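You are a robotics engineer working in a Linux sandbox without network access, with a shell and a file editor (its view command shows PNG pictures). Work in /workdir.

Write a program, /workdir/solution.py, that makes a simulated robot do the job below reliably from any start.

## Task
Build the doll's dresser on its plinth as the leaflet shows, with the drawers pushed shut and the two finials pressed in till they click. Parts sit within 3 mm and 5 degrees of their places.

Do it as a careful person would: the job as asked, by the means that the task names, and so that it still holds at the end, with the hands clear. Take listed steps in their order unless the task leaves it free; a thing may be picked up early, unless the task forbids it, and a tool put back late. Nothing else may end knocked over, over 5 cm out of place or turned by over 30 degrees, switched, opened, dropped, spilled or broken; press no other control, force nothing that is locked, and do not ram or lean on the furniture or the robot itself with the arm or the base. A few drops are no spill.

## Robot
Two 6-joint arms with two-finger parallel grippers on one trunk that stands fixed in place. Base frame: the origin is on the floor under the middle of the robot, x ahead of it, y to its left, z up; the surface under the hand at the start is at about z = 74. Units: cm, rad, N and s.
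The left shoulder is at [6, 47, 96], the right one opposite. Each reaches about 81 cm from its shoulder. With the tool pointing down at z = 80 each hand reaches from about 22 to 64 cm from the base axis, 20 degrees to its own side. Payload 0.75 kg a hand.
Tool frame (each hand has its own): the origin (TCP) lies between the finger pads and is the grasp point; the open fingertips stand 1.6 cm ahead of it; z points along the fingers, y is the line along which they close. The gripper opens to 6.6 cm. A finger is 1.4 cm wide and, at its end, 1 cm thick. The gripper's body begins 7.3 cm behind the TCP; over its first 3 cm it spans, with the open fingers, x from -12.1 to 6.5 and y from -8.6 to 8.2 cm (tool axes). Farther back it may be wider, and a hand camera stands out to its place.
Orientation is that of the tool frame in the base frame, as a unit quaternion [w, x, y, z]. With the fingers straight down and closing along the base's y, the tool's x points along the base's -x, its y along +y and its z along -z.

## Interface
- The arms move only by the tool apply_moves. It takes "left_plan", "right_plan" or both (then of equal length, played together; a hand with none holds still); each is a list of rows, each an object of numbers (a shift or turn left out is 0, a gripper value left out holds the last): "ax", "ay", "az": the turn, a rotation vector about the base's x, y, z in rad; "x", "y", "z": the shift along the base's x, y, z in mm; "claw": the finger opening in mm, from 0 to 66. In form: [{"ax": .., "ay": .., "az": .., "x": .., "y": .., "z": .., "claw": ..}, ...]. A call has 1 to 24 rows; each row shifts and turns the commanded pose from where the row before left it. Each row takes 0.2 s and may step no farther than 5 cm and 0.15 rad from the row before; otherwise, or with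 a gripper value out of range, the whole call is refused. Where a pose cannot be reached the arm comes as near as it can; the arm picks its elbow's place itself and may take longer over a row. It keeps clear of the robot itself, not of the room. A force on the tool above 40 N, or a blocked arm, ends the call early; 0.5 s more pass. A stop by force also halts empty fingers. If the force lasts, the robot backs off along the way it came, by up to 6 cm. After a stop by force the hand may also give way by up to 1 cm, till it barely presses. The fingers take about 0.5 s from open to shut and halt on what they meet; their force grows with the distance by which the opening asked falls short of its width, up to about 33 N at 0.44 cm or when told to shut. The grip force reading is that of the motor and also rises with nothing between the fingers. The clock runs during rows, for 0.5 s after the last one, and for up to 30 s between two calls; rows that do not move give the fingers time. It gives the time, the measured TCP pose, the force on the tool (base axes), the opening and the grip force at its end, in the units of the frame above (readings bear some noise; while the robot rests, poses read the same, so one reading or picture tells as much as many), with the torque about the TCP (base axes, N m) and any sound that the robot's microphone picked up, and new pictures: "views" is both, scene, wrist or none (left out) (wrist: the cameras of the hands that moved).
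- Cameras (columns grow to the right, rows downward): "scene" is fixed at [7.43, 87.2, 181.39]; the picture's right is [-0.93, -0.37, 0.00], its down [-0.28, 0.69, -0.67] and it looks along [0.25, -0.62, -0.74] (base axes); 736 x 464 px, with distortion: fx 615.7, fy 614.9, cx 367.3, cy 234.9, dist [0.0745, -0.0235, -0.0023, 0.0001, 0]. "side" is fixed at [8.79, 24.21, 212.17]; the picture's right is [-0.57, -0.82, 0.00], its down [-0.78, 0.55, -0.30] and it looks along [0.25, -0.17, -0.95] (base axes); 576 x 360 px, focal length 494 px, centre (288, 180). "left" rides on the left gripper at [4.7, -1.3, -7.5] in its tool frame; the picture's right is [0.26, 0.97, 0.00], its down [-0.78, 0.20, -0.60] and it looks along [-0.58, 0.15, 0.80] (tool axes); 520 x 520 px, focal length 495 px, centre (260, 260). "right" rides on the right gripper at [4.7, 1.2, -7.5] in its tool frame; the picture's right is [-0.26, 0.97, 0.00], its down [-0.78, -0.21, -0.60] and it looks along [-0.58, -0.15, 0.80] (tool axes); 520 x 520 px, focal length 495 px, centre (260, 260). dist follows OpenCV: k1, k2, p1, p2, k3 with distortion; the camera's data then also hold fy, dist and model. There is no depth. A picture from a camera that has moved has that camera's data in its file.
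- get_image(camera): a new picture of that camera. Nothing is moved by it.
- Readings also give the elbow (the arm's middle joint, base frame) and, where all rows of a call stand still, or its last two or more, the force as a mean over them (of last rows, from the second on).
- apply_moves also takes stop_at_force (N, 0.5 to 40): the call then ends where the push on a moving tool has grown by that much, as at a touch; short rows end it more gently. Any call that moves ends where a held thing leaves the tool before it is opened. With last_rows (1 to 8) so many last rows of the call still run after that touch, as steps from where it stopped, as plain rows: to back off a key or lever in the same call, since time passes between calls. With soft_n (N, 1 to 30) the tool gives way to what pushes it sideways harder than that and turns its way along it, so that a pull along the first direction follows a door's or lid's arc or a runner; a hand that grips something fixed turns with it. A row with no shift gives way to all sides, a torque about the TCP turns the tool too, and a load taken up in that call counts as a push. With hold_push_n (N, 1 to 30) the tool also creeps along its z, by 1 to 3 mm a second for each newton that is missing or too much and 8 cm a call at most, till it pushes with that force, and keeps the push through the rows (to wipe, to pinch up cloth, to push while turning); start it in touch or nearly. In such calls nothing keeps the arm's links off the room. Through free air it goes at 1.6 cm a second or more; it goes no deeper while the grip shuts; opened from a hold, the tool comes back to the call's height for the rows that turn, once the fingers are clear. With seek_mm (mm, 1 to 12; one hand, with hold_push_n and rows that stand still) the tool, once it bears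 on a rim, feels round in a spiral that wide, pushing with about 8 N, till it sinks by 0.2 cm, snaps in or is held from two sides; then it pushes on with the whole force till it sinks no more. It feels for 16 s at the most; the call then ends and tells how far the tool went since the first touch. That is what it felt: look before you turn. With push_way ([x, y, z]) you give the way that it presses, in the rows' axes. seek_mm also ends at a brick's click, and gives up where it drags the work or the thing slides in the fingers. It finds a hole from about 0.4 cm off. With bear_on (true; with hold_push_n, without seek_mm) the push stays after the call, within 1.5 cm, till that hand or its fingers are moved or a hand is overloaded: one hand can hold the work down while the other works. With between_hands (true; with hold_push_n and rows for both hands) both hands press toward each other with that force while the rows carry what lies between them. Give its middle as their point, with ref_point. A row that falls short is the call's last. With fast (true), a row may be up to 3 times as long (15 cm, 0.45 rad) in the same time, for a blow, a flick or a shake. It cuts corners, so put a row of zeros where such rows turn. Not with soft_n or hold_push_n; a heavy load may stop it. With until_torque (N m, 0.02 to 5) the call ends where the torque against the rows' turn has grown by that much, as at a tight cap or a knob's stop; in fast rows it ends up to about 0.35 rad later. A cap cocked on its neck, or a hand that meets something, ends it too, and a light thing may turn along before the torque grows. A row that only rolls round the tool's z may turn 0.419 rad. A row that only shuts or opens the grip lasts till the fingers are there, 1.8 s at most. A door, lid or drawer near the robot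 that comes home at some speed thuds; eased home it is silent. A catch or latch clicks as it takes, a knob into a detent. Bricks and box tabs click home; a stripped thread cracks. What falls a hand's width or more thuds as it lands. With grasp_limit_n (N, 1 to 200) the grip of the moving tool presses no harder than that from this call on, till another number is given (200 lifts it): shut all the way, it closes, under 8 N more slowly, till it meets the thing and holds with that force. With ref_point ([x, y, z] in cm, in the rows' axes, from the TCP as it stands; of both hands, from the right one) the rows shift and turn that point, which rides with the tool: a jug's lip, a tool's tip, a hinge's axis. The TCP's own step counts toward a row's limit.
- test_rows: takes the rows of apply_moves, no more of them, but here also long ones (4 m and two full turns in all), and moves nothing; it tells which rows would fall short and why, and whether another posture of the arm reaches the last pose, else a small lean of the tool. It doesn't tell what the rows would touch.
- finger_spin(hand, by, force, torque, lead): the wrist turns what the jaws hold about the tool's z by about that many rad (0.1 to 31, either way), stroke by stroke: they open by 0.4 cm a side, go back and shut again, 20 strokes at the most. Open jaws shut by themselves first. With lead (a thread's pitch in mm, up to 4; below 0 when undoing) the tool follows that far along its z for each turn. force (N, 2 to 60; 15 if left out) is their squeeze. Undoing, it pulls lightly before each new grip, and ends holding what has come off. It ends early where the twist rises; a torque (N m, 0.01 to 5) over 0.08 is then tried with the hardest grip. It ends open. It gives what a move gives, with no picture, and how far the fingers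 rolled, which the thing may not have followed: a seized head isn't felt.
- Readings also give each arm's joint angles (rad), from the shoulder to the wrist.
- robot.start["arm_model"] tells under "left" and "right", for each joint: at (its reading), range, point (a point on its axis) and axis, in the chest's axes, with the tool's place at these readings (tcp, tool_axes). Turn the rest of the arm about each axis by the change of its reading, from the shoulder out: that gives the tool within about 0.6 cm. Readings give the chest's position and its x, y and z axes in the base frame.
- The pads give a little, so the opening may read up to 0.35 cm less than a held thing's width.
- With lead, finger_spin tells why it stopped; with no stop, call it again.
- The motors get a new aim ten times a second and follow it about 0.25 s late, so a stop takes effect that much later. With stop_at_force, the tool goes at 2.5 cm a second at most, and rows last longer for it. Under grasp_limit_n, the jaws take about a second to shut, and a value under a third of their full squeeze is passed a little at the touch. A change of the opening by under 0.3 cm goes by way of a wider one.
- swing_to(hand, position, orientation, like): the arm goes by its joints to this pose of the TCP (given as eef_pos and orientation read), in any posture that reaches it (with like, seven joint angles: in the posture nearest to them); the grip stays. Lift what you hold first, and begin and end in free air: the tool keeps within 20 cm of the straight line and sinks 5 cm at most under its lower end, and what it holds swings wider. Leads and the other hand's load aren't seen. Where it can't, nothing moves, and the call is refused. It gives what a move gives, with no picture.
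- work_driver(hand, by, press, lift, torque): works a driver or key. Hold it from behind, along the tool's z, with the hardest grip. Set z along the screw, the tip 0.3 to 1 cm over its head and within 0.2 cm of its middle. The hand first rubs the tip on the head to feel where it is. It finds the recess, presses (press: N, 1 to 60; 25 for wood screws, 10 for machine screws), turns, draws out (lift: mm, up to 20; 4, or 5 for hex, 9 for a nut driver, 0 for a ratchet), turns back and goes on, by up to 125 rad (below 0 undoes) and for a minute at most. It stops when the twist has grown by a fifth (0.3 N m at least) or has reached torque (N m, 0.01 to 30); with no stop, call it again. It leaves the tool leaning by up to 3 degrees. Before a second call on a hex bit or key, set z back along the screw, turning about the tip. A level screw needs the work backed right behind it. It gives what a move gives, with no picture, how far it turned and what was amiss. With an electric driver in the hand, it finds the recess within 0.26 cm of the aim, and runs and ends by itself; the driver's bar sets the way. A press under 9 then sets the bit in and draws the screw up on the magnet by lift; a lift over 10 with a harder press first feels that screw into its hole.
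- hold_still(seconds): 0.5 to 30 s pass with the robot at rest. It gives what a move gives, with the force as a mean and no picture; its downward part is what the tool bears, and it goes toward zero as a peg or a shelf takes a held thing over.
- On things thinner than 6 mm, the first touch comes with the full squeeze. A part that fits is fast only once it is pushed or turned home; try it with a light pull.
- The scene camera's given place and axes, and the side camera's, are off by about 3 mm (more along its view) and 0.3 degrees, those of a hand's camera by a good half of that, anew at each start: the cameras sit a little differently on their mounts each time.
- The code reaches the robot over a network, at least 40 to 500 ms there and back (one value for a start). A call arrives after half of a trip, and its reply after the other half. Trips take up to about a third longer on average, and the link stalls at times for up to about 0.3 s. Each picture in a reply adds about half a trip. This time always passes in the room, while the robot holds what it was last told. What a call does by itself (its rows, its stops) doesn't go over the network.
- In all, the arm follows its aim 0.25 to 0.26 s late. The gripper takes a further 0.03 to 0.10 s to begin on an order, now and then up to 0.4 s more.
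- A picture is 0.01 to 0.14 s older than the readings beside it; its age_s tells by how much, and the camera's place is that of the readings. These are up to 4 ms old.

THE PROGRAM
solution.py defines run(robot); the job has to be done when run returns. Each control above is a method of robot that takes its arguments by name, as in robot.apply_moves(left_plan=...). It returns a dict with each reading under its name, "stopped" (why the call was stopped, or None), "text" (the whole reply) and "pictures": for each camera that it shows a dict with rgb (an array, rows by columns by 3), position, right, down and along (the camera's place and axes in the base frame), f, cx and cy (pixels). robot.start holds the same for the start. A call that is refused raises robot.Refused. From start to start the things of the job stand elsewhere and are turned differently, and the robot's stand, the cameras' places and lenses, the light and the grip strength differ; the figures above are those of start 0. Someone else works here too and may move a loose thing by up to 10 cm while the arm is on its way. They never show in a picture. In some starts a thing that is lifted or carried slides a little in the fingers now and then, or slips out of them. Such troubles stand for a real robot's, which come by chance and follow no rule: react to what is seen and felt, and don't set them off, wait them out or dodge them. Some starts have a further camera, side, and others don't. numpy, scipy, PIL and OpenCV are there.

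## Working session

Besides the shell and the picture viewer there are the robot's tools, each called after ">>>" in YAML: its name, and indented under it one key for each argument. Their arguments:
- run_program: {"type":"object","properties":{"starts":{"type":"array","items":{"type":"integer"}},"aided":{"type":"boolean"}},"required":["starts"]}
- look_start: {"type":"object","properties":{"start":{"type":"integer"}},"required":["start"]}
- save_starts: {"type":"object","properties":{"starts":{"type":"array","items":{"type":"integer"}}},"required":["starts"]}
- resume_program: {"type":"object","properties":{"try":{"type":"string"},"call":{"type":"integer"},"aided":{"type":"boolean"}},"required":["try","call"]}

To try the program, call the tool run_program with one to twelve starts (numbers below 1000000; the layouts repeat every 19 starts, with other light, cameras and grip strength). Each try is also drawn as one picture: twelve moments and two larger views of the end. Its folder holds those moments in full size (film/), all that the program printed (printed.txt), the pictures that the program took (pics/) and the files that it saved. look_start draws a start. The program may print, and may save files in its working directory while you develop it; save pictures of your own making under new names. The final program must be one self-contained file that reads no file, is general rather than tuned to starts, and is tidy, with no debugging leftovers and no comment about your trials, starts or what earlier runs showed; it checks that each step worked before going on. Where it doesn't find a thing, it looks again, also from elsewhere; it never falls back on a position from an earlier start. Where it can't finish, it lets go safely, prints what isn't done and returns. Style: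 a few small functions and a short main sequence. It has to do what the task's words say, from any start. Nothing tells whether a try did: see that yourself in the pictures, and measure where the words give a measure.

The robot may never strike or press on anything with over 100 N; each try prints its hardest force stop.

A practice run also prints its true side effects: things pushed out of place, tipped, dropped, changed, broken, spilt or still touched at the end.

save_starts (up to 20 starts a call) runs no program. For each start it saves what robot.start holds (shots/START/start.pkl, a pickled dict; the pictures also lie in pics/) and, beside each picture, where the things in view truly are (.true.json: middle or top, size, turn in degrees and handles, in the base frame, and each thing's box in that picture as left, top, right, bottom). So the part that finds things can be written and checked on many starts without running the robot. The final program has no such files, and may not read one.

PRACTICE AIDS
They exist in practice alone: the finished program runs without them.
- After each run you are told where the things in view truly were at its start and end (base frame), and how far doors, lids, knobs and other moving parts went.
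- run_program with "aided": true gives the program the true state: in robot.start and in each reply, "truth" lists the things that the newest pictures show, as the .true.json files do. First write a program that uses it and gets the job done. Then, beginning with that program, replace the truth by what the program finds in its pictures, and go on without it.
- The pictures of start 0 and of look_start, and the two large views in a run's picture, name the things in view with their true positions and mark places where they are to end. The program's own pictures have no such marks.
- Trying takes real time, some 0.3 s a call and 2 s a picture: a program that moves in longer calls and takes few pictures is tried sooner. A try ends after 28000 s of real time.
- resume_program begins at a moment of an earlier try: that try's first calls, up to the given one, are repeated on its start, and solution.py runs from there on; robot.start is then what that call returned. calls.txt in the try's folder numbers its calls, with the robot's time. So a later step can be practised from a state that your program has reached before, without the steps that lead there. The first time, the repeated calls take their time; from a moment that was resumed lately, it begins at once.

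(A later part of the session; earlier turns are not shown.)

View /workdir/tmp/a.png

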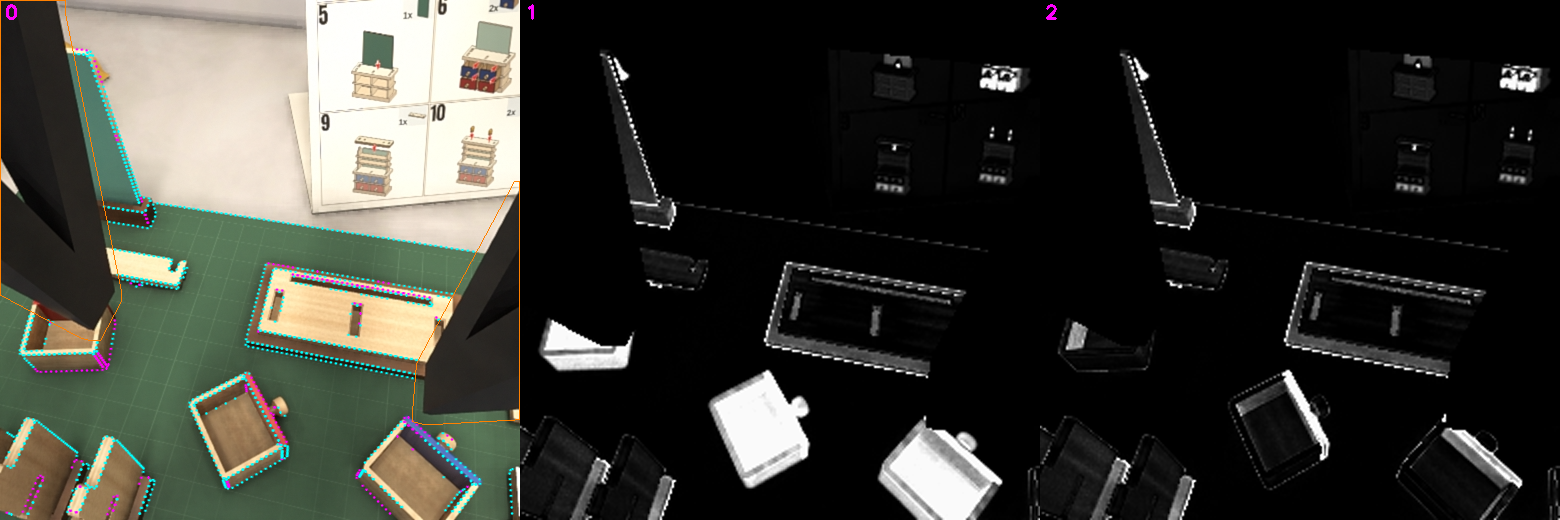

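```bash
cd /workdir; ls; wc -l src/*.py; ls tmp dev; nproc
```

```text
an1.py
an2.py
an3.py
ba.py
build.py
dev
dims.py
fing.py
kin.py
lib.py
mksurvey.py
model0.py
pics
resume.py
runs
shots
show.py
solution.py
src
start0
survey1.py
tmp
tools.py
vis0.py
   63 src/a_math.py
  202 src/b_shapes.py
   70 src/c_things.py
  174 src/d_arm.py
  203 src/e_vision.py
  174 src/f_cell.py
  171 src/g_room.py
  161 src/h_plan.py
  252 src/i_skills.py
   63 src/j_main.py
 1533 total
dev:
log.py
x.py

tmp:
D.json
_lib.py
a.png
b.png
c.png
d.png
env.py
fr.py
fr2.py
fr3.py
fr4.py
o0
o1
t1.py
t10.py
t11.py
t2.py
t3.py
t4.py
t5.py
t6.py
t7.py
t8.py
t9.py
views.pkl
2
```

```bash
cd /workdir; cat src/a_math.py src/b_shapes.py src/c_things.py
```

```text
"""Builds the doll's dresser. Units: cm, rad, N. Poses are 4 x 4 matrices in the kit's frame:
origin on the mat under the plinth, x towards the dresser's back, y to the left, z up."""
import collections
import functools
import itertools

import cv2
import numpy as np
from scipy.linalg import block_diag
from scipy.sparse.csgraph import dijkstra
from scipy.spatial.transform import Rotation

inv, norm = np.linalg.inv, np.linalg.norm
X, Y, Z = np.eye(3)
dice = np.random.default_rng(0)


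class Mishap(Exception):
    """A step went otherwise than planned; it is begun again from what the cameras show."""


# ---------------------------------------------------------------- poses

def pose(at=(0, 0, 0), axes=np.eye(3)):
    T = np.zeros(np.broadcast_shapes(np.shape(at)[:-1], np.shape(axes)[:-2]) + (4, 4))
    T[..., :3, :3], T[..., :3, 3], T[..., 3, 3] = axes, at, 1
    return T


def shift(x=0, y=0, z=0):
    return pose((x, y, z))


def rotation(axis, angle):
    cross, angle = np.cross(np.eye(3), axis), np.asarray(angle)[..., None, None]
    return np.eye(3) + np.sin(angle) * cross + (1 - np.cos(angle)) * (cross @ cross)


def turn(axis, degrees):
    return pose(axes=rotation(axis, np.radians(degrees)))


def moved(T, step):
    """T shifted by step[:3] and turned about its own origin by the rotation vector step[3:]."""
    return pose(T[:3, 3] + step[:3], Rotation.from_rotvec(step[3:]).as_matrix() @ T[:3, :3])


def step_to(A, B):
    """The step for which moved(A, step) is B."""
    return np.r_[B[:3, 3] - A[:3, 3], Rotation.from_matrix(B[:3, :3] @ A[:3, :3].T).as_rotvec()]


def place(T, points):
    return np.asarray(points) @ np.swapaxes(T[..., :3, :3], -1, -2) + (T[:, None, :3, 3] if T.ndim > 2 else T[:3, 3])


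def unit(v):
    return v / np.maximum(norm(v, axis=-1, keepdims=True), 1e-9)


def spread(*sigmas):
    return np.diag(np.square(sigmas, dtype=float))



# ---------------------------------------------------------------- shapes

WOOD, WHITE, BROWN, GREEN, TEAL, RED, BLUE, GOLD, BLACK, PALE = np.array([
    (240, 205, 155), (250, 245, 230), (115, 75, 52), (72, 112, 80), (85, 150, 140),
    (200, 45, 45), (45, 70, 170), (235, 180, 30), (40, 38, 40), (215, 205, 200)], float)
POSTS = (-6.2, 0, 6.2)


def rectangle(x, y, half_x, half_y):
    return [(x + a * half_x, y + b * half_y) for a, b in ((-1, -1), (1, -1), (1, 1), (-1, 1))]


def circle(x, y, radius):
    return [(x + radius * np.cos(a), y + radius * np.sin(a)) for a in np.arange(12) * np.pi / 6]


def bevelled(corners):
    """An outline in which each corner given as (x, y, bevel) is cut off."""
    xy = np.array([c[:2] for c in corners], float)
    outline = []
    for corner, here, before, after in zip(corners, xy, np.roll(xy, 1, 0), np.roll(xy, -1, 0)):
        outline += [here + corner[2] * unit(p - here) for p in (before, after)] if len(corner) > 2 else [here]
    return outline


def ring(outline, z):
    return np.c_[np.array(outline, float), np.full(len(outline), z)]


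def band(low, high, colour):
    """The faces between two rings. A face is (its rings, its colour)."""
    return [([np.array([low[i - 1], low[i], high[i], high[i - 1]])], colour) for i in range(len(low))]


def board(corners, z0, z1, colour=WOOD, top=None, bottom=None, holes=()):
    """The faces of an outline raised from z0 to z1. A hole is (outline, upper bevel, lower bevel)."""
    outline = bevelled(corners)
    faces = band(ring(outline, z0), ring(outline, z1), colour)
    upper, lower = [ring(outline, z1)], [ring(outline, z0)[::-1]]
    for hole, above, below in holes:
        hole = np.array(hole)[::-1]
        rings = [ring(hole + wider * np.sign(hole - hole.mean(0)), z)
                 for wider, z in ((below, z0), (0, z0 + below), (0, z1 - above), (above, z1))]
        for low, high, shade in zip(rings, rings[1:], (.8, .55, .8)):
            faces += band(low, high, colour * shade) if high[0, 2] > low[0, 2] else []
        upper.append(rings[-1])
        lower.append(rings[0][::-1])
    return faces + [(upper, colour if top is None else top), (lower, colour if bottom is None else bottom)]


def turned_on_lathe(profile, colour):
    rings = [ring(circle(0, 0, radius), z) for z, radius in profile]
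    faces = [face for low, high in zip(rings, rings[1:]) for face in band(low, high, colour)]
    return faces + [([rings[0][::-1]], colour), ([rings[-1]], colour)]


def placed_faces(T, faces):
    return [([place(T, r) for r in rings], colour) for rings, colour in faces]


def box_faces(box, colour, top=None):
    x0, x1, y0, y1, z0, z1 = box
    return board([(x0, y0), (x1, y0), (x1, y1), (x0, y1)], z0, z1, colour, top)


def centred(x, y, half_x, half_y, z0, z1):
    return x - half_x, x + half_x, y - half_y, y + half_y, z0, z1


def skin(box, spacing):
    """Points all over the surface of a box (x0, x1, y0, y1, z0, z1)."""
    low, high = np.reshape(box, (3, 2)).T
    steps = [np.linspace(a, b, int(np.ceil((b - a) / spacing)) + 1) for a, b in zip(low, high)]
    points = np.array(list(itertools.product(*steps)))
    return points[(np.isclose(points, low) | np.isclose(points, high)).any(1)]


class Shape:
    """Flat coloured faces for the cameras, and boxes for the planner."""

    def __init__(self, faces, boxes=()):
        self.rings = [rings for rings, _ in faces]
        self.colours = np.array([colour for _, colour in faces])
        self.normals = unit(np.array([np.cross(r[0], np.roll(r[0], -1, 0)).sum(0) for r in self.rings]))
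        self.anchors = np.array([r[0][0] for r in self.rings])
        self.starts = np.vstack([r for rings in self.rings for r in rings])
        self.ends = np.vstack([np.roll(r, -1, 0) for rings in self.rings for r in rings])
        self.face_of = np.concatenate([np.full(len(r), i) for i, rings in enumerate(self.rings) for r in rings])
        self.low, self.high = self.starts.min(0), self.starts.max(0)
        self.boxes = np.reshape(boxes, (-1, 3, 2)).astype(float)

    def points(self):
        return np.vstack([skin(box, 1) for box in self.boxes])


def block_shape(colour, *boxes):
    return Shape([face for box in boxes for face in box_faces(box, colour)], boxes)


def notch(at, mouth, half=.33):
    return [(mouth, at + half, .15), (0, at + half), (0, at - half), (mouth, at - half, .15)]


def upright_shape(depth, height, foot, head, notches):
    """A side: half its depth and height, the spans of its two tenons, the heights of its notches."""
    tip = height + .9
    corners = [(-depth, -height), (foot[0], -height), (foot[0], -tip, .15), (foot[1], -tip, .15),
               (foot[1], -height), (depth, -height), (depth, height), (head[1], height), (head[1], tip, .15),
               (head[0], tip, .15), (head[0], height), (-depth, height)]
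    corners += [corner for at in notches for corner in notch(at, -depth, .345)]
    boxes = [centred(0, 0, depth, .3, -height, height), (*foot, -.3, .3, -tip, 0), (*head, -.3, .3, 0, tip)]
    return Shape(placed_faces(turn(X, 90), board(corners, -.3, .3)), boxes)


def shelf_shape(depth, notches):
    corners = [(-depth, -7.1), (depth, -7.1)] + [c for at in notches for c in notch(at, depth)[::-1]]
    return Shape(board(corners + [(depth, 7.1), (-depth, 7.1)], -.3, .3), [centred(0, 0, depth, 7.1, -.3, .3)])


def slab_shape(depth, length, height, top, holes):
    return Shape(board(rectangle(0, 0, depth, length), -height, height, top=top, holes=holes),
                 [centred(0, 0, depth, length, -height, height)])


def drawer_shape(colour):
    front, floor = centred(-1.4, 0, .2, 2.75, -1.53, 1.53), centred(.7, 0, 1.9, 2.45, -1.5, -1.23)
    outline = [(-1.2, -2.75), (2.9, -2.75, .2), (2.9, 2.75, .2), (-1.2, 2.75)]
    walls = board(outline, -1.53, 1.53, holes=[(rectangle(.705, 0, 1.895, 2.45), 0, 0)])
    walls[-1] = board(outline, -1.53, 1.53)[-1]
    knob = turned_on_lathe([(-2.9, .6), (-2.8, .68), (-2.35, .68), (-2.2, .33), (-1.6, .33)], WOOD)
    boxes = [front, floor, (2.6, 2.9, -2.75, 2.75, -1.53, 1.53), centred(-2.25, 0, .65, .65, -.65, .65)]
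    boxes += [centred(.85, y, 2.05, .15, -1.53, 1.53) for y in (-2.6, 2.6)]
    return Shape(box_faces(front, colour) + walls + box_faces(floor, .7 * WOOD) + placed_faces(turn(Y, 90), knob),
                 boxes)


def panel_shape():
    corners = [(*corner, .15) for corner in rectangle(0, 0, 8.5, 5.5)]
    return Shape(placed_faces(turn(Y, 90), board(corners, -.25, .25, top=TEAL, bottom=TEAL)),
                 [centred(0, 0, .25, 5.5, -8.5, 8.5)])


def finial_shape():
    profile = [(-1.6, .28), (-.7, .28), (-.7, .7), (-.4, .7), (-.3, .45), (0, .7), (.9, .7), (1.3, .45), (1.6, .1)]
    return Shape(turned_on_lathe(profile, GOLD), [centred(0, 0, .65, .65, -.7, 1.5), centred(0, 0, .28, .28, -1.6, 0)])


def mat_shape():
    """The mat with the tray and the holders that are fixed to it."""
    mat = (-21, 9, -34, 34, -1.8, 0)
    holders = [centred(0, 0, 3.73, 7.92, 0, .78), centred(6.8, 25.5, .87, 6.13, 0, 2.18)]
    holders += [centred(-16.5, y, 1.95, .95, 0, 1.1) for y in (12.5, 17.2, 21.9)]
    holders += [centred(-16.6, y, 1.35, .95, 0, 1.1) for y in (27, 31.5)]
    holders += [centred(x, -30.8, 1, 1, 0, 1.1) for x in (.5, 4.45)]
    holders += [centred(x, y + side, depth, .4, 0, .8) for side in (-3.2, 3.2) for x, y, depth in (
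        (-17.5, -18.2, 1.2), (-11, -18.2, 1.85), (-3.5, -18.2, 2.25), (5.2, -18.2, 2.9), (.9, 21.5, 1.2))]
    return Shape(box_faces(mat, .7 * WOOD, GREEN) + [f for box in holders for f in box_faces(box, BROWN)],
                 [mat] + holders)


def finger_ring(z):
    """The corners of a finger's section at z in the tool's frame; y counts from where it touches a held thing."""
    x0, x1, y0, y1 = [np.interp(z, (-7.3, -4.8, -3.6, 1.64), column) for column in (
        (-2.3, -3, -2.05, -.16), (1.9, 2.6, 1.82, .835), (.55, .55, .52, 0), (2.9, 2.9, 2.68, .207))]
    return ring([(x0, y0), (x1, y0), (x1, y1), (x0, y1)], z)


def finger_shape(side, *heights):
    rings = [(finger_ring(z) * (1, side, 1))[::side] for z in heights]
    faces = [face for low, high in zip(rings, rings[1:]) for face in band(low, high, BLACK)]
    return Shape(faces + [([rings[-1]], BLACK)])


GROOVE = rectangle(2.235, 0, .28, 5.53)
SHAPES = {
    "mat": mat_shape(),
    "plinth": slab_shape(2.9, 7.1, .7, WOOD, [(rectangle(-.5, y, 1.32, .32), .11, 0) for y in POSTS]
                         + [(GROOVE, .11, 0)]),
    "cupboard side": upright_shape(2.25, 3.5, (-1.45, 1.15), (-1.75, -.35), [.025]),
    "drawer shelf": shelf_shape(2.25, POSTS),
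    "worktop": slab_shape(2.9, 7.3, .5, WHITE, [(rectangle(-1.4, y, .72, .32), 0, .11) for y in POSTS]
                          + [(rectangle(.8, y, .72, .32), .11, 0) for y in POSTS[::2]] + [(GROOVE, .11, 0)]),
    "back panel": panel_shape(),
    "red drawer": drawer_shape(RED),
    "blue drawer": drawer_shape(BLUE),
    "rack side": upright_shape(1.2, 4, (-.7, .7), (-.5, .5), [1.55, -1.25]),
    "plate shelf": shelf_shape(1.2, POSTS[::2]),
    "cornice": slab_shape(1.85, 7.3, .5, WHITE, [(rectangle(0, y, .52, .32), 0, .11) for y in POSTS[::2]]
                          + [(circle(0, y, .32), 0, 0) for y in (-4, 4)]),
    "finial": finial_shape(),
    "table": block_shape(PALE, (-24, 40, -55, 55, -8, -1.8)),
    "leaflet": block_shape(PALE, (0, 30, -37, 17, 0, 40)),
    "platform": block_shape(BLACK, (-30, 19, -65, 65, 60, 83.5)),
    "hand": block_shape(BLACK, (-3.1, 3, -7.8, 7.8, -9.8, -7.3), (-11.7, 2, -3, 3, -13.5, -9.1),
                        (-3.5, 3.5, -3.5, 3.5, -23, -13), (4.5, 6.1, -2.2, 2.2, -9, -7.7)),
    **{("fingertip", side): finger_shape(side, -1.5, 1.64) for side in (-1, 1)},
    **{("finger", side): finger_shape(side, -7.3, -4.8, -3.6, -1.5) for side in (-1, 1)},
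}


# ---------------------------------------------------------------- things and steps

IN_PLACE = spread(.07, .07, .05, .015, .015, .012)
IN_HOLDER = spread(.12, .12, .03, .02, .015, .02)
ON_MAT = spread(.5, .5, .04, .015, .015, .12)
LET_GO = spread(.2, .2, .2, .04, .04, .04)
GRIPPED = spread(.2, .06, .2, .02, .06, .02)


class Thing:
    """Its pose is in the kit's frame or, while an arm holds it, in that tool's.
    Before each look it is believed to be at home, with the covariance doubt."""

    def __init__(self, name, at, doubt=None, holder=None):
        self.name, self.goal, self.width = name, None, None
        self.edges_in_view = self.edges_found = 0
        self.expect(at, doubt, holder)

    def expect(self, at, doubt, holder=None):
        self.pose, self.home, self.doubt, self.holder = at, at, doubt, holder

    @property
    def shape(self):
        return SHAPES[self.name]

    @property
    def where(self):
        return self.holder.where @ self.pose if self.holder else self.pose

    @property
    def seen(self):
        return self.edges_found > max(12, .45 * self.edges_in_view)

    @property
    def missed(self):
        return self.edges_in_view > 30 and self.edges_found < .35 * self.edges_in_view

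    def twists(self):
        return np.kron(np.eye(2), self.holder.where[:3, :3] if self.holder else np.eye(3))

    def from_home(self):
        return step_to(self.home, self.pose)

    def nudge(self, step):
        self.pose = moved(self.pose, step)


HOLDERS = [("plinth", 0, 0, .7), ("drawer shelf", -3.5, -18.2, 1.1), ("worktop", 5.2, -18.2, 1.3),
           ("back panel", 6.8, 25.5, 8.5), ("cornice", -11, -18.2, 1.3),
           *[("cupboard side", -16.35, y, 4.6) for y in (12.5, 17.2, 21.9)],
           *[("rack side", -16.6, y, 5.1) for y in (27, 31.5)],
           *[("plate shelf", x, y, 1.1) for x, y in ((-17.5, -18.2), (.9, 21.5))],
           *[("finial", x, -30.8, 1.8) for x in (.5, 4.45)]]

# A part goes in along `way` and meets its mates at each gate, a distance before its goal.
# The fingers let go `short` of the goal; a fingertip can push it home at `spot` on the part.
Step = collections.namedtuple("Step", "name goal way mates gates spot force short", defaults=(3, 0))
STEPS = [
    *[Step("cupboard side", shift(-.35, y, 4.9), -Z, "plinth", [.9], (.2, 0, 3.5)) for y in POSTS],
    Step("drawer shelf", shift(-.35, 0, 4.92), X, "cupboard side", [4.5, 2.25], (-2.25, 1.2, 0), 0),
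    Step("worktop", shift(0, 0, 8.9), -Z, "cupboard side", [.9], (0, 0, .5)),
    Step("back panel", shift(2.235, 0, 9), -Z, "worktop", [8.9, 4.7, .9], (0, 0, 8.5), 2),
    *[Step(name, shift(-1, y, z), X, "cupboard side", [4.55], (-2.9, 0, 0), 0, 1.8)
      for name, z in (("red drawer", 3), ("blue drawer", 6.8)) for y in (-3.1, 3.1)],
    *[Step("rack side", shift(.8, y, 13.4), -Z, "worktop", [.9], (0, 0, 4.9)) for y in POSTS[::2]],
    *[Step("plate shelf", shift(.8, 0, z), X, "rack side", [2.4, 1.2], (-1.2, 0, 0), 0) for z in (12.15, 14.95)],
    Step("cornice", shift(.8, 0, 17.9), -Z, "rack side", [.9], (0, 0, .5)),
    *[Step("finial", shift(.8, y, 19.1), -Z, "cornice", [.9], (0, 0, 1.6), 8) for y in (-4, 4)],
]
```

```bash
cd /workdir; cat src/d_arm.py src/e_vision.py
```

```text
# ---------------------------------------------------------------- arms

UPPER_ARM, FOREARM, HAND = np.array([5.955, 0, 30]), 30, 19.98
JOINT_RANGE = np.array([(-2.9, -1.7, .45, -2.9, .25, -2.9), (2.9, 1.15, 2.75, 2.9, 1.95, 2.9)])
STIFFNESS = np.array([5000, 26500, 22000, 1000, 4300, 900])
SAG_BY_LEVER = np.array([0, 1.82, 1.6, 6, 4.5, 0]) * 1e-4
FRICTION = np.array([5.2, 3.4, 3.5, 1.5, 1, 3.2]) * 1e-3
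DRIFT = spread(.004, .006, .006, .012, .012, .012, .1, .1, .1)
OPEN = 6.6


class Arm:
    """error: what to add to the six joint readings and to the shoulder's place to get the true ones.
    order: the joint angles last asked for, from which the soft joints rest off by sag, trim and friction."""

    def __init__(self, robot, name, kit):
        start, self.robot, self.name, self.kit = robot.start, robot, name, kit
        self.sign = -1 if name == "left" else 1
        self.base = inv(kit) @ shift(*start["chest position"]) @ shift(6, -47 * self.sign)
        self.error = self.home = np.zeros(9)
        self.doubt = spread(.015, .015, .02, .05, .05, .05, .6, .6, .6)
        self.order, self.trim = None, np.zeros(6)
        self.read(start)
        mount = inv(kit @ self.where) @ camera_pose(start["pictures"][name])
        self.camera = Thing("camera", mount, spread(.15, .15, .2, .003, .003, .003), self)

    def read(self, reply):
        self.reading = np.delete(reply[self.name + "_joint angles"], 2)
        self.opening = reply[self.name + "_opening"]
        self.where = self.tool(self.angles)

    @property
    def angles(self):
        return self.reading + self.error[:6]

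    def chain(self, q):
        """The axes and places of the six joints at the angles q, and the tool's pose."""
        R, at = self.base[:3, :3], self.base[:3, 3] + self.error[6:] + np.zeros(np.shape(q)[:-1] + (3,))
        axes, places = [], []
        links = (0 * Z, UPPER_ARM, FOREARM * Z, 0 * Z, 0 * Z, HAND * Z)
        for j, (axis, link) in enumerate(zip((self.sign * Z, Y, Y, self.sign * Z, Y, self.sign * Z), links)):
            R = R @ rotation(axis, q[..., j])
            axes.append(R @ axis)
            places.append(at)
            at = at + R @ link
        return np.stack(axes, -2), np.stack(places, -2), pose(at, R)

    def tool(self, q):
        return self.chain(q)[2]

    def solve(self, T):
        """The joint angles that bring the tool to T; not numbers where there are none."""
        T = inv(shift(*self.error[6:]) @ self.base) @ T
        x, y, z = np.moveaxis(T[..., :3, 3] - HAND * T[..., :3, 2], -1, 0)
        upper, kink = norm(UPPER_ARM), np.arctan2(UPPER_ARM[0], UPPER_ARM[2])
        bend = np.arccos(np.clip((x * x + y * y + z * z - upper ** 2 - FOREARM ** 2) / (2 * upper * FOREARM), -1, 1))
        waist = np.arctan2(y, x)
        lean = np.arctan2(np.hypot(x, y), z) - np.arctan2(FOREARM * np.sin(bend), upper + FOREARM * np.cos(bend))
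        W = rotation(Y, -lean - bend) @ rotation(Z, -waist) @ T[..., :3, :3]
        q = np.stack([self.sign * waist, lean - kink, bend + kink, self.sign * np.arctan2(W[..., 1, 2], W[..., 0, 2]),
                      np.arccos(np.clip(W[..., 2, 2], -1, 1)), self.sign * np.arctan2(W[..., 2, 1], -W[..., 2, 0])], -1)
        return np.where(((q > JOINT_RANGE[0]) & (q < JOINT_RANGE[1])).all(-1, keepdims=True), q, np.nan)

    def twists(self):
        """How the tool shifts and turns with each of the nine errors."""
        axes, places, T = self.chain(self.angles)
        return np.c_[np.c_[np.cross(axes, T[:3, 3] - places), axes].T, np.eye(6, 3)]

    def from_home(self):
        return self.error - self.home

    def nudge(self, step):
        self.error = self.error + step
        self.where = self.tool(self.angles)

    def parts(self):
        """What the cameras may see of this hand."""
        fingers = [Thing((name, side), shift(y=side * self.opening / 2), holder=self)
                   for name in ("fingertip", "finger") for side in (-1, 1)]
        return fingers + [Thing("hand", np.eye(4), holder=self)]

    def sag(self, q):
        """How far the arm's weight turns each joint from its order."""
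        axes, places, T = self.chain(q)
        hand = T[..., None, :3, :] @ (-.8, 0, -10, 1) - places
        forearm, upper_arm = [(places[..., [j], :] - places) * (np.arange(6) < j)[:, None] for j in (3, 2)]
        return SAG_BY_LEVER * (np.cross(1.1 * hand + forearm + upper_arm, -Z) * axes).sum(-1)

    def at_ease(self):
        """The order under which the joints stay where they are and push nowhere."""
        return self.reading - self.sag(self.angles) - self.trim

    def get_in_step(self):
        """Makes the standing order known again, as it is not at the start or after a stop."""
        if self.order is None:
            order = self.at_ease()
            T = self.kit @ shift(*-self.error[6:]) @ self.tool(order)
            self.read(self.robot.swing_to(
                hand=self.name, position=T[:3, 3].tolist(), like=np.insert(order, 2, 0).tolist(),
                orientation=np.roll(Rotation.from_matrix(T[:3, :3]).as_quat(), 1).tolist()))
            self.order = order

    def rows(self, orders):
        """The rows of apply_moves that lead from the standing order through these."""
        poses, rows = self.kit @ self.tool(np.vstack([self.order, orders])), []
        for A, B in zip(poses, poses[1:]):
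            step = step_to(A, B)
            count = int(max(norm(step[:3]) / 4.9, norm(step[3:]) / .145)) + 1
            row = step * (10, 10, 10, 1, 1, 1) / count
            rows += [dict(zip(("x", "y", "z", "ax", "ay", "az"), row.tolist()))] * count
        return rows

    def send(self, orders, opening=None, wait=1):
        """Fingers that are to close do so at once, fingers that are to open only at the end."""
        self.get_in_step()
        rows = self.rows(orders) + [{"x": 0}] * wait
        if opening is not None:
            first = 0 if opening < self.opening else len(rows) - wait - 1
            rows[first:] = [dict(row, claw=10 * opening) for row in rows[first:]]
        for part in np.array_split(rows, (len(rows) + 23) // 24):
            before, self.order = self.reading, None
            reply = self.robot.apply_moves(**{self.name + "_plan": list(part)})
            self.read(reply)
            self.doubt = self.doubt + DRIFT * norm((self.reading - before) * (1, 1, 1, .5, .5, .5))
            if reply["stopped"] or "out of reach" in reply["text"]:
                raise Mishap(f"the {self.name} arm stopped: {reply['stopped'] or 'out of reach'}")
        self.order = orders[-1]
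        return reply

    def follow(self, path, force=None, opening=None):
        """Moves through true joint angles, a row each, leading each joint by its friction.
        With a force, it ends pushing so; without, it is in free air and learns its trim."""
        path, rows = np.vstack([self.angles, path]), np.arange(len(path))
        heading = np.clip((path[np.minimum(rows + 3, len(rows))] - path[np.maximum(rows - 4, 0)]) / .0025, -1, 1)
        sag = self.sag(path[1:])
        orders = path[1:] - self.error[:6] - sag - self.trim + (FRICTION + .4 * abs(sag)) * heading
        if force is not None:
            orders += (rows[:, None] + 1) / len(rows) * (force @ self.twists()[:3, :6]) / STIFFNESS
        reply = self.send(orders, opening)
        if force is None:
            self.trim = self.trim + .15 * np.clip(self.angles - path[-1], -.012, .012) * (abs(heading[-1]) == 1)
        return reply

    def line(self, T, pace):
        """The joint path of a straight move to T, in rows of about pace."""
        step = step_to(self.where, T)
        count = int(max(norm(step[:3]), 12 * norm(step[3:])) / pace) + 2
        path = self.solve(np.array([moved(self.where, step * share) for share in eased(count)]))
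        if not (abs(np.diff(np.vstack([self.angles, path]), axis=0)) < .5).all():
            raise Mishap(f"the {self.name} arm cannot go straight there")
        return path

    def go(self, T, opening=None):
        self.follow(self.line(T, .7), opening=opening)

    def slide(self, T, force=0 * Z):
        """Moves slowly and straight while in touch with something."""
        return self.follow(self.line(T, .3), force)

    def settle(self, T, within=.12, tries=3):
        """Goes to T, and again till the readings say that it is there."""
        for _ in range(tries):
            if norm(step_to(self.where, T) * (1, 1, 1, 5, 5, 5)) > within:
                self.go(T)

    def grip(self, opening):
        self.send([self.at_ease()], opening, wait=4)


def eased(count):
    share = np.arange(1, count + 1) / count
    return share - np.sin(2 * np.pi * share) / (2 * np.pi) * .5


# ---------------------------------------------------------------- seeing

Drawing = collections.namedtuple("Drawing", "near face colours normals owners hidden")
Edges = collections.namedtuple("Edges", "owner point normal contrast")
HUE_FIRST = np.eye(3) - .6 / 3


def camera_pose(picture):
    axes = Rotation.from_matrix(np.array([picture[k] for k in ("right", "down", "along")]).T)
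    return pose(picture["position"], axes.as_matrix())


class View:
    """A picture without distortion, and the camera (a Thing) that took it."""

    def __init__(self, picture, camera):
        self.rgb, self.camera, self.f = picture["rgb"], camera, picture["f"]
        self.centre = np.array([picture["cx"], picture["cy"]]) - .5
        if "dist" in picture:
            lens = [np.array([(self.f, 0, self.centre[0]), (0, fy, self.centre[1]), (0, 0, 1)])
                    for fy in (picture["fy"], self.f)]
            self.rgb = cv2.undistort(self.rgb, lens[0], np.array(picture["dist"]), None, lens[1])
        self.size = np.array(self.rgb.shape[1::-1])

    def halved(self):
        rgb = cv2.resize(self.rgb, None, fx=.5, fy=.5, interpolation=cv2.INTER_AREA)
        return View(dict(rgb=rgb, f=self.f / 2, **dict(zip(("cx", "cy"), (self.centre + .5) / 2))), self.camera)

    def pixels(self, local):
        return local[..., :2] / local[..., 2:] * self.f + self.centre

    def project(self, points):
        return self.pixels(place(inv(self.camera.where), points))

    def on_plane(self, pixel, height):
        """Where the ray through a pixel meets a level plane."""
        C = self.camera.where
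        ray = C[:3, :3] @ np.append((pixel - self.centre) / self.f, 1)
        return C[:3, 3] + ray * (height - C[2, 3]) / ray[2]


def before_lens(corners, nearest=1.5):
    if corners[:, 2].min() > nearest:
        return corners
    kept = []
    for a, b in zip(corners, np.roll(corners, -1, 0)):
        kept += [a] if a[2] > nearest else []
        kept += [a + (b - a) * (nearest - a[2]) / (b[2] - a[2])] if (a[2] > nearest) != (b[2] > nearest) else []
    return np.reshape(kept, (-1, 3))


def draw(view, things):
    """Which face each pixel should show (0: none), its inverse depth, and where the robot is in the way."""
    near, face = np.zeros(view.size[::-1], np.float32), np.zeros(view.size[::-1], np.int32)
    u, v = [((np.arange(n) - c) / view.f).astype(np.float32) for n, c in zip(view.size, view.centre)]
    colours, facing, owners = [np.full((1, 3), np.nan)], [np.zeros((1, 3))], [-1]
    for index, thing in enumerate(things):
        shape, M = thing.shape, inv(view.camera.where) @ thing.where
        normals, first = shape.normals @ M[:3, :3].T, len(owners)
        offsets = (normals * place(M, shape.anchors)).sum(1)
        colours.append(shape.colours * (.6 + .4 * shape.normals @ thing.where[2, :3]).clip(.35)[:, None])
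        facing.append(normals)
        owners += [index] * len(normals)
        corners = place(M, shape.starts)
        if (corners[:, :2] > corners[:, 2:] * (u[-1], v[-1])).all(0).any() or \
                (corners[:, :2] < corners[:, 2:] * (u[0], v[0])).all(0).any():
            continue
        for i in np.flatnonzero(offsets < -1e-6):
            rings = [view.pixels(r) for r in (before_lens(place(M, r)) for r in shape.rings[i]) if len(r) > 2]
            if not rings:
                continue
            (x0, y0), (x1, y1) = np.clip([rings[0].min(0), rings[0].max(0) + 2], 0, view.size).astype(int)
            if x1 > x0 and y1 > y0:
                outline = [np.round((r - (x0, y0)) * 16).astype(np.int32) for r in rings]
                inside = cv2.fillPoly(np.zeros((y1 - y0, x1 - x0), np.uint8), outline, 1, shift=4)
                a, b, c = (normals[i] / offsets[i]).astype(np.float32)
                plane = a * u[x0:x1] + (b * v[y0:y1, None] + c)
                front = (inside > 0) & (plane > near[y0:y1, x0:x1])
                near[y0:y1, x0:x1][front], face[y0:y1, x0:x1][front] = plane[front], first + i
    owners = np.array(owners)
    robot = np.array([is_robot(thing) for thing in things] + [False])[owners][face]
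    hidden = cv2.dilate(robot.astype(np.uint8), np.ones((11, 11))) > 0
    return Drawing(near, face, np.vstack(colours), np.vstack(facing), owners, hidden)


def is_robot(thing):
    return thing.holder is not None and thing.doubt is None


def visible_edges(view, things):
    """Points on the things' edges that the view should show, with the change of colour across them."""
    drawing, found = draw(view, things), []
    for index, thing in enumerate(things):
        if is_robot(thing) or thing.name == "table":
            continue
        shape, M = thing.shape, inv(view.camera.where) @ thing.where
        A, B = place(M, shape.starts), place(M, shape.ends)
        counts = np.clip(norm(B - A, axis=1) * view.f / np.maximum(A[:, 2] + B[:, 2], 16) / 2.5, 1, 150).astype(int)
        edge = np.repeat(np.arange(len(A)), counts)
        share = ((np.arange(len(edge)) - np.repeat(np.cumsum(counts) - counts, counts) + .5) / counts[edge])[:, None]
        local = A[edge] + share * (B - A)[edge]
        at = view.pixels(np.maximum(local, (-np.inf, -np.inf, 1)))
        keep = (local[:, 2] > 2) & (at > 5).all(1) & (at < view.size - 6).all(1)
        edge, share, local, at = edge[keep], share[keep], local[keep], at[keep]
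        normal = unit(view.pixels(local + .01 * unit(B - A)[edge]) - at)[:, ::-1] * (-1, 1)
        far_in, inner, outer, far_out = [tuple(np.round(at + d * normal).astype(int).T[::-1]) for d in (-2.5, -1.5, 1.5, 2.7)]
        own, beyond = shape.face_of[edge] + np.argmax(drawing.owners == index), drawing.face[outer]
        keep = (drawing.face[far_in] == own) & (drawing.face[inner] == own) & (beyond != own) & ~drawing.hidden[inner]
        keep &= (beyond == drawing.face[far_out]) & (drawing.near[outer] * (local[:, 2] - .25) < 1)
        points = shape.starts[edge] + share * (shape.ends - shape.starts)[edge]
        contrast = np.nan_to_num(np.log((drawing.colours[beyond] + 12) / (drawing.colours[own] + 12)))
        keep &= ((drawing.normals[own] * drawing.normals[beyond]).sum(1) < .8) | (norm(unit(drawing.colours[own]) - unit(drawing.colours[beyond]), axis=1) > .03)
        found.append([a[keep] for a in (np.full(len(edge), index), points, normal, contrast)])
    return Edges(*map(np.concatenate, zip(*found)))


def edge_points(things, edges):
    poses = np.array([thing.where for thing in things])[edges.owner]
    return (poses[:, :3, :3] @ edges.point[..., None])[..., 0] + poses[:, :3, 3]


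def match(view, things, edges, radius):
    """For each edge point the best fitting edge of the picture within radius pixels, and its strength."""
    if not len(edges.owner):
        return np.zeros((0, 2)), np.zeros(0)
    at, steps = view.project(edge_points(things, edges)), np.arange(-radius - 1, radius + 1.01, .5)
    grid = (at[:, None] + steps[:, None] * edges.normal[:, None]).astype(np.float32)
    smooth = cv2.GaussianBlur(view.rgb.astype(np.float32), (0, 0), max(.7, radius / 10))
    colours = cv2.remap(smooth, grid, None, cv2.INTER_LINEAR, borderMode=cv2.BORDER_REPLICATE)
    change = colours[:, 2:] - colours[:, :-2]
    likeness = (unit(change / (colours[:, 1:-1] + 12) @ HUE_FIRST) * unit(edges.contrast @ HUE_FIRST)[:, None]).sum(2)
    strength = norm(change, axis=2) * np.where(norm(edges.contrast, axis=1)[:, None] > .15, np.maximum(likeness, 0) ** 2, .4)
    before, here, after = strength[:, :-2], strength[:, 1:-1], strength[:, 2:]
    merit = ((here >= before) & (here > after)) * np.sqrt(here) * np.exp(-(steps[2:-2] / radius) ** 2)
    best = np.arange(len(at)), merit.argmax(1)
    between = .25 * (before - after)[best] / np.minimum((before + after - 2 * here)[best], -1e-6)
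    offset = steps[2:-2][best[1]] + np.clip(between, -.5, .5)
    return at + offset[:, None] * edges.normal, (merit[best] > 0) * np.clip((here[best] - 3) / 20, 0, 1)


def misses_and_slopes(view, things, edges, targets, free):
    """How far in pixels each edge point lies off its match, and how that changes with each free number."""
    points, C = edge_points(things, edges), view.camera.where
    local = place(inv(C), points)
    miss = ((targets - view.pixels(local)) * edges.normal).sum(1)
    slope = np.c_[edges.normal, -(edges.normal * local[:, :2]).sum(1) / local[:, 2]] * view.f / local[:, 2:] @ C[:3, :3].T
    columns = []
    for body in free:
        carries = np.array([body in (thing, thing.holder) for thing in things], float)[edges.owner]
        carries -= body in (view.camera, view.camera.holder)
        columns.append(carries[:, None] * np.c_[slope, np.cross(points - body.where[:3, 3], slope)] @ body.twists())
    return miss, np.hstack(columns)


def fit(views, things, free, rounds=((14, 9), (6, 4), (3,))):
    """Moves the free arms, cameras and things, within their doubts, till their edges lie on the pictures'.
    Gives the doubts that remain."""
    prior, cuts = block_diag(*[inv(body.doubt) for body in free]), np.cumsum([len(body.doubt) for body in free])
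    for radii in rounds:
        outlines = [visible_edges(view, things) for view in views]
        for radius in radii:
            matches = [match(view, things, edges, radius) for view, edges in zip(views, outlines)]
            for _ in range(3):
                weight, pull = prior.copy(), -prior @ np.concatenate([body.from_home() for body in free])
                tally = np.zeros((2, len(things)))
                for view, edges, (targets, strength) in zip(views, outlines, matches):
                    miss, slopes = misses_and_slopes(view, things, edges, targets, free)
                    weighted = slopes.T * (strength / (1 + (miss / (radius / 5)) ** 2) / max(2, radius / 3) ** 2)
                    weight, pull = weight + weighted @ slopes, pull + weighted @ miss
                    tally += [np.bincount(edges.owner, w, len(things)) for w in (None, (abs(miss) < 1) & (strength > .05))]
                for body, step in zip(free, np.split(np.linalg.solve(weight, pull), cuts)):
                    body.nudge(step)
    for thing, counts in zip(things, tally.T):
        thing.edges_in_view, thing.edges_found = counts
    doubts = inv(weight)
    return [doubts[end - len(body.doubt):end, end - len(body.doubt):end] for body, end in zip(free, cuts)]


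def rough_aim(view, things, body):
    """The step of body, which carries the camera, that best lays a blurred drawing on the picture."""
    def detail(rgb):
        small = np.log(cv2.resize(rgb.astype(np.float32), None, fx=.5, fy=.5, interpolation=cv2.INTER_AREA) + 20)
        return cv2.GaussianBlur(small, (0, 0), .8) - cv2.GaussianBlur(small, (0, 0), 4)

    half, C = view.halved(), view.camera.where
    drawing = draw(half, things)
    riding = np.array([thing.holder is body for thing in things] + [False])[drawing.owners][drawing.face]
    usable = cv2.erode(np.uint8(~(drawing.hidden | riding))[::2, ::2], np.ones((5, 5)))[..., None]
    expected = detail(np.nan_to_num(drawing.colours, nan=150)[drawing.face]) * usable
    actual = cv2.copyMakeBorder(detail(half.rgb) * usable, *[20] * 4, cv2.BORDER_CONSTANT)
    twists, ahead = body.twists(), C[:3, 3] + 30 * C[:3, 2] - body.where[:3, 3]
    slide = C[:3, :2].T @ (twists[:3] + np.cross(twists[3:].T, ahead).T) * -view.f / 4 / 30
    slopes = np.vstack([slide, np.degrees(C[:3, 2] @ twists[3:])])
    doubt = slopes @ body.doubt @ slopes.T + np.eye(3) * .3
    shifts, options = np.moveaxis(np.mgrid[-20:21, -20:21][::-1], 0, -1), []
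    for roll in np.linspace(-2.4, 2.4, 9) * np.sqrt(doubt[2, 2]):
        rolled = cv2.warpAffine(expected, cv2.getRotationMatrix2D(tuple(half.centre / 2), roll, 1), expected.shape[1::-1])
        change = np.dstack([shifts, np.full(shifts.shape[:2], roll)])
        merit = cv2.matchTemplate(actual, rolled, cv2.TM_CCORR) * np.exp(-(change @ inv(doubt) * change).sum(2) / 80)
        options.append((merit.max(), *change.reshape(-1, 3)[merit.argmax()]))
    return body.doubt @ slopes.T @ inv(doubt) @ max(options)[1:]
```

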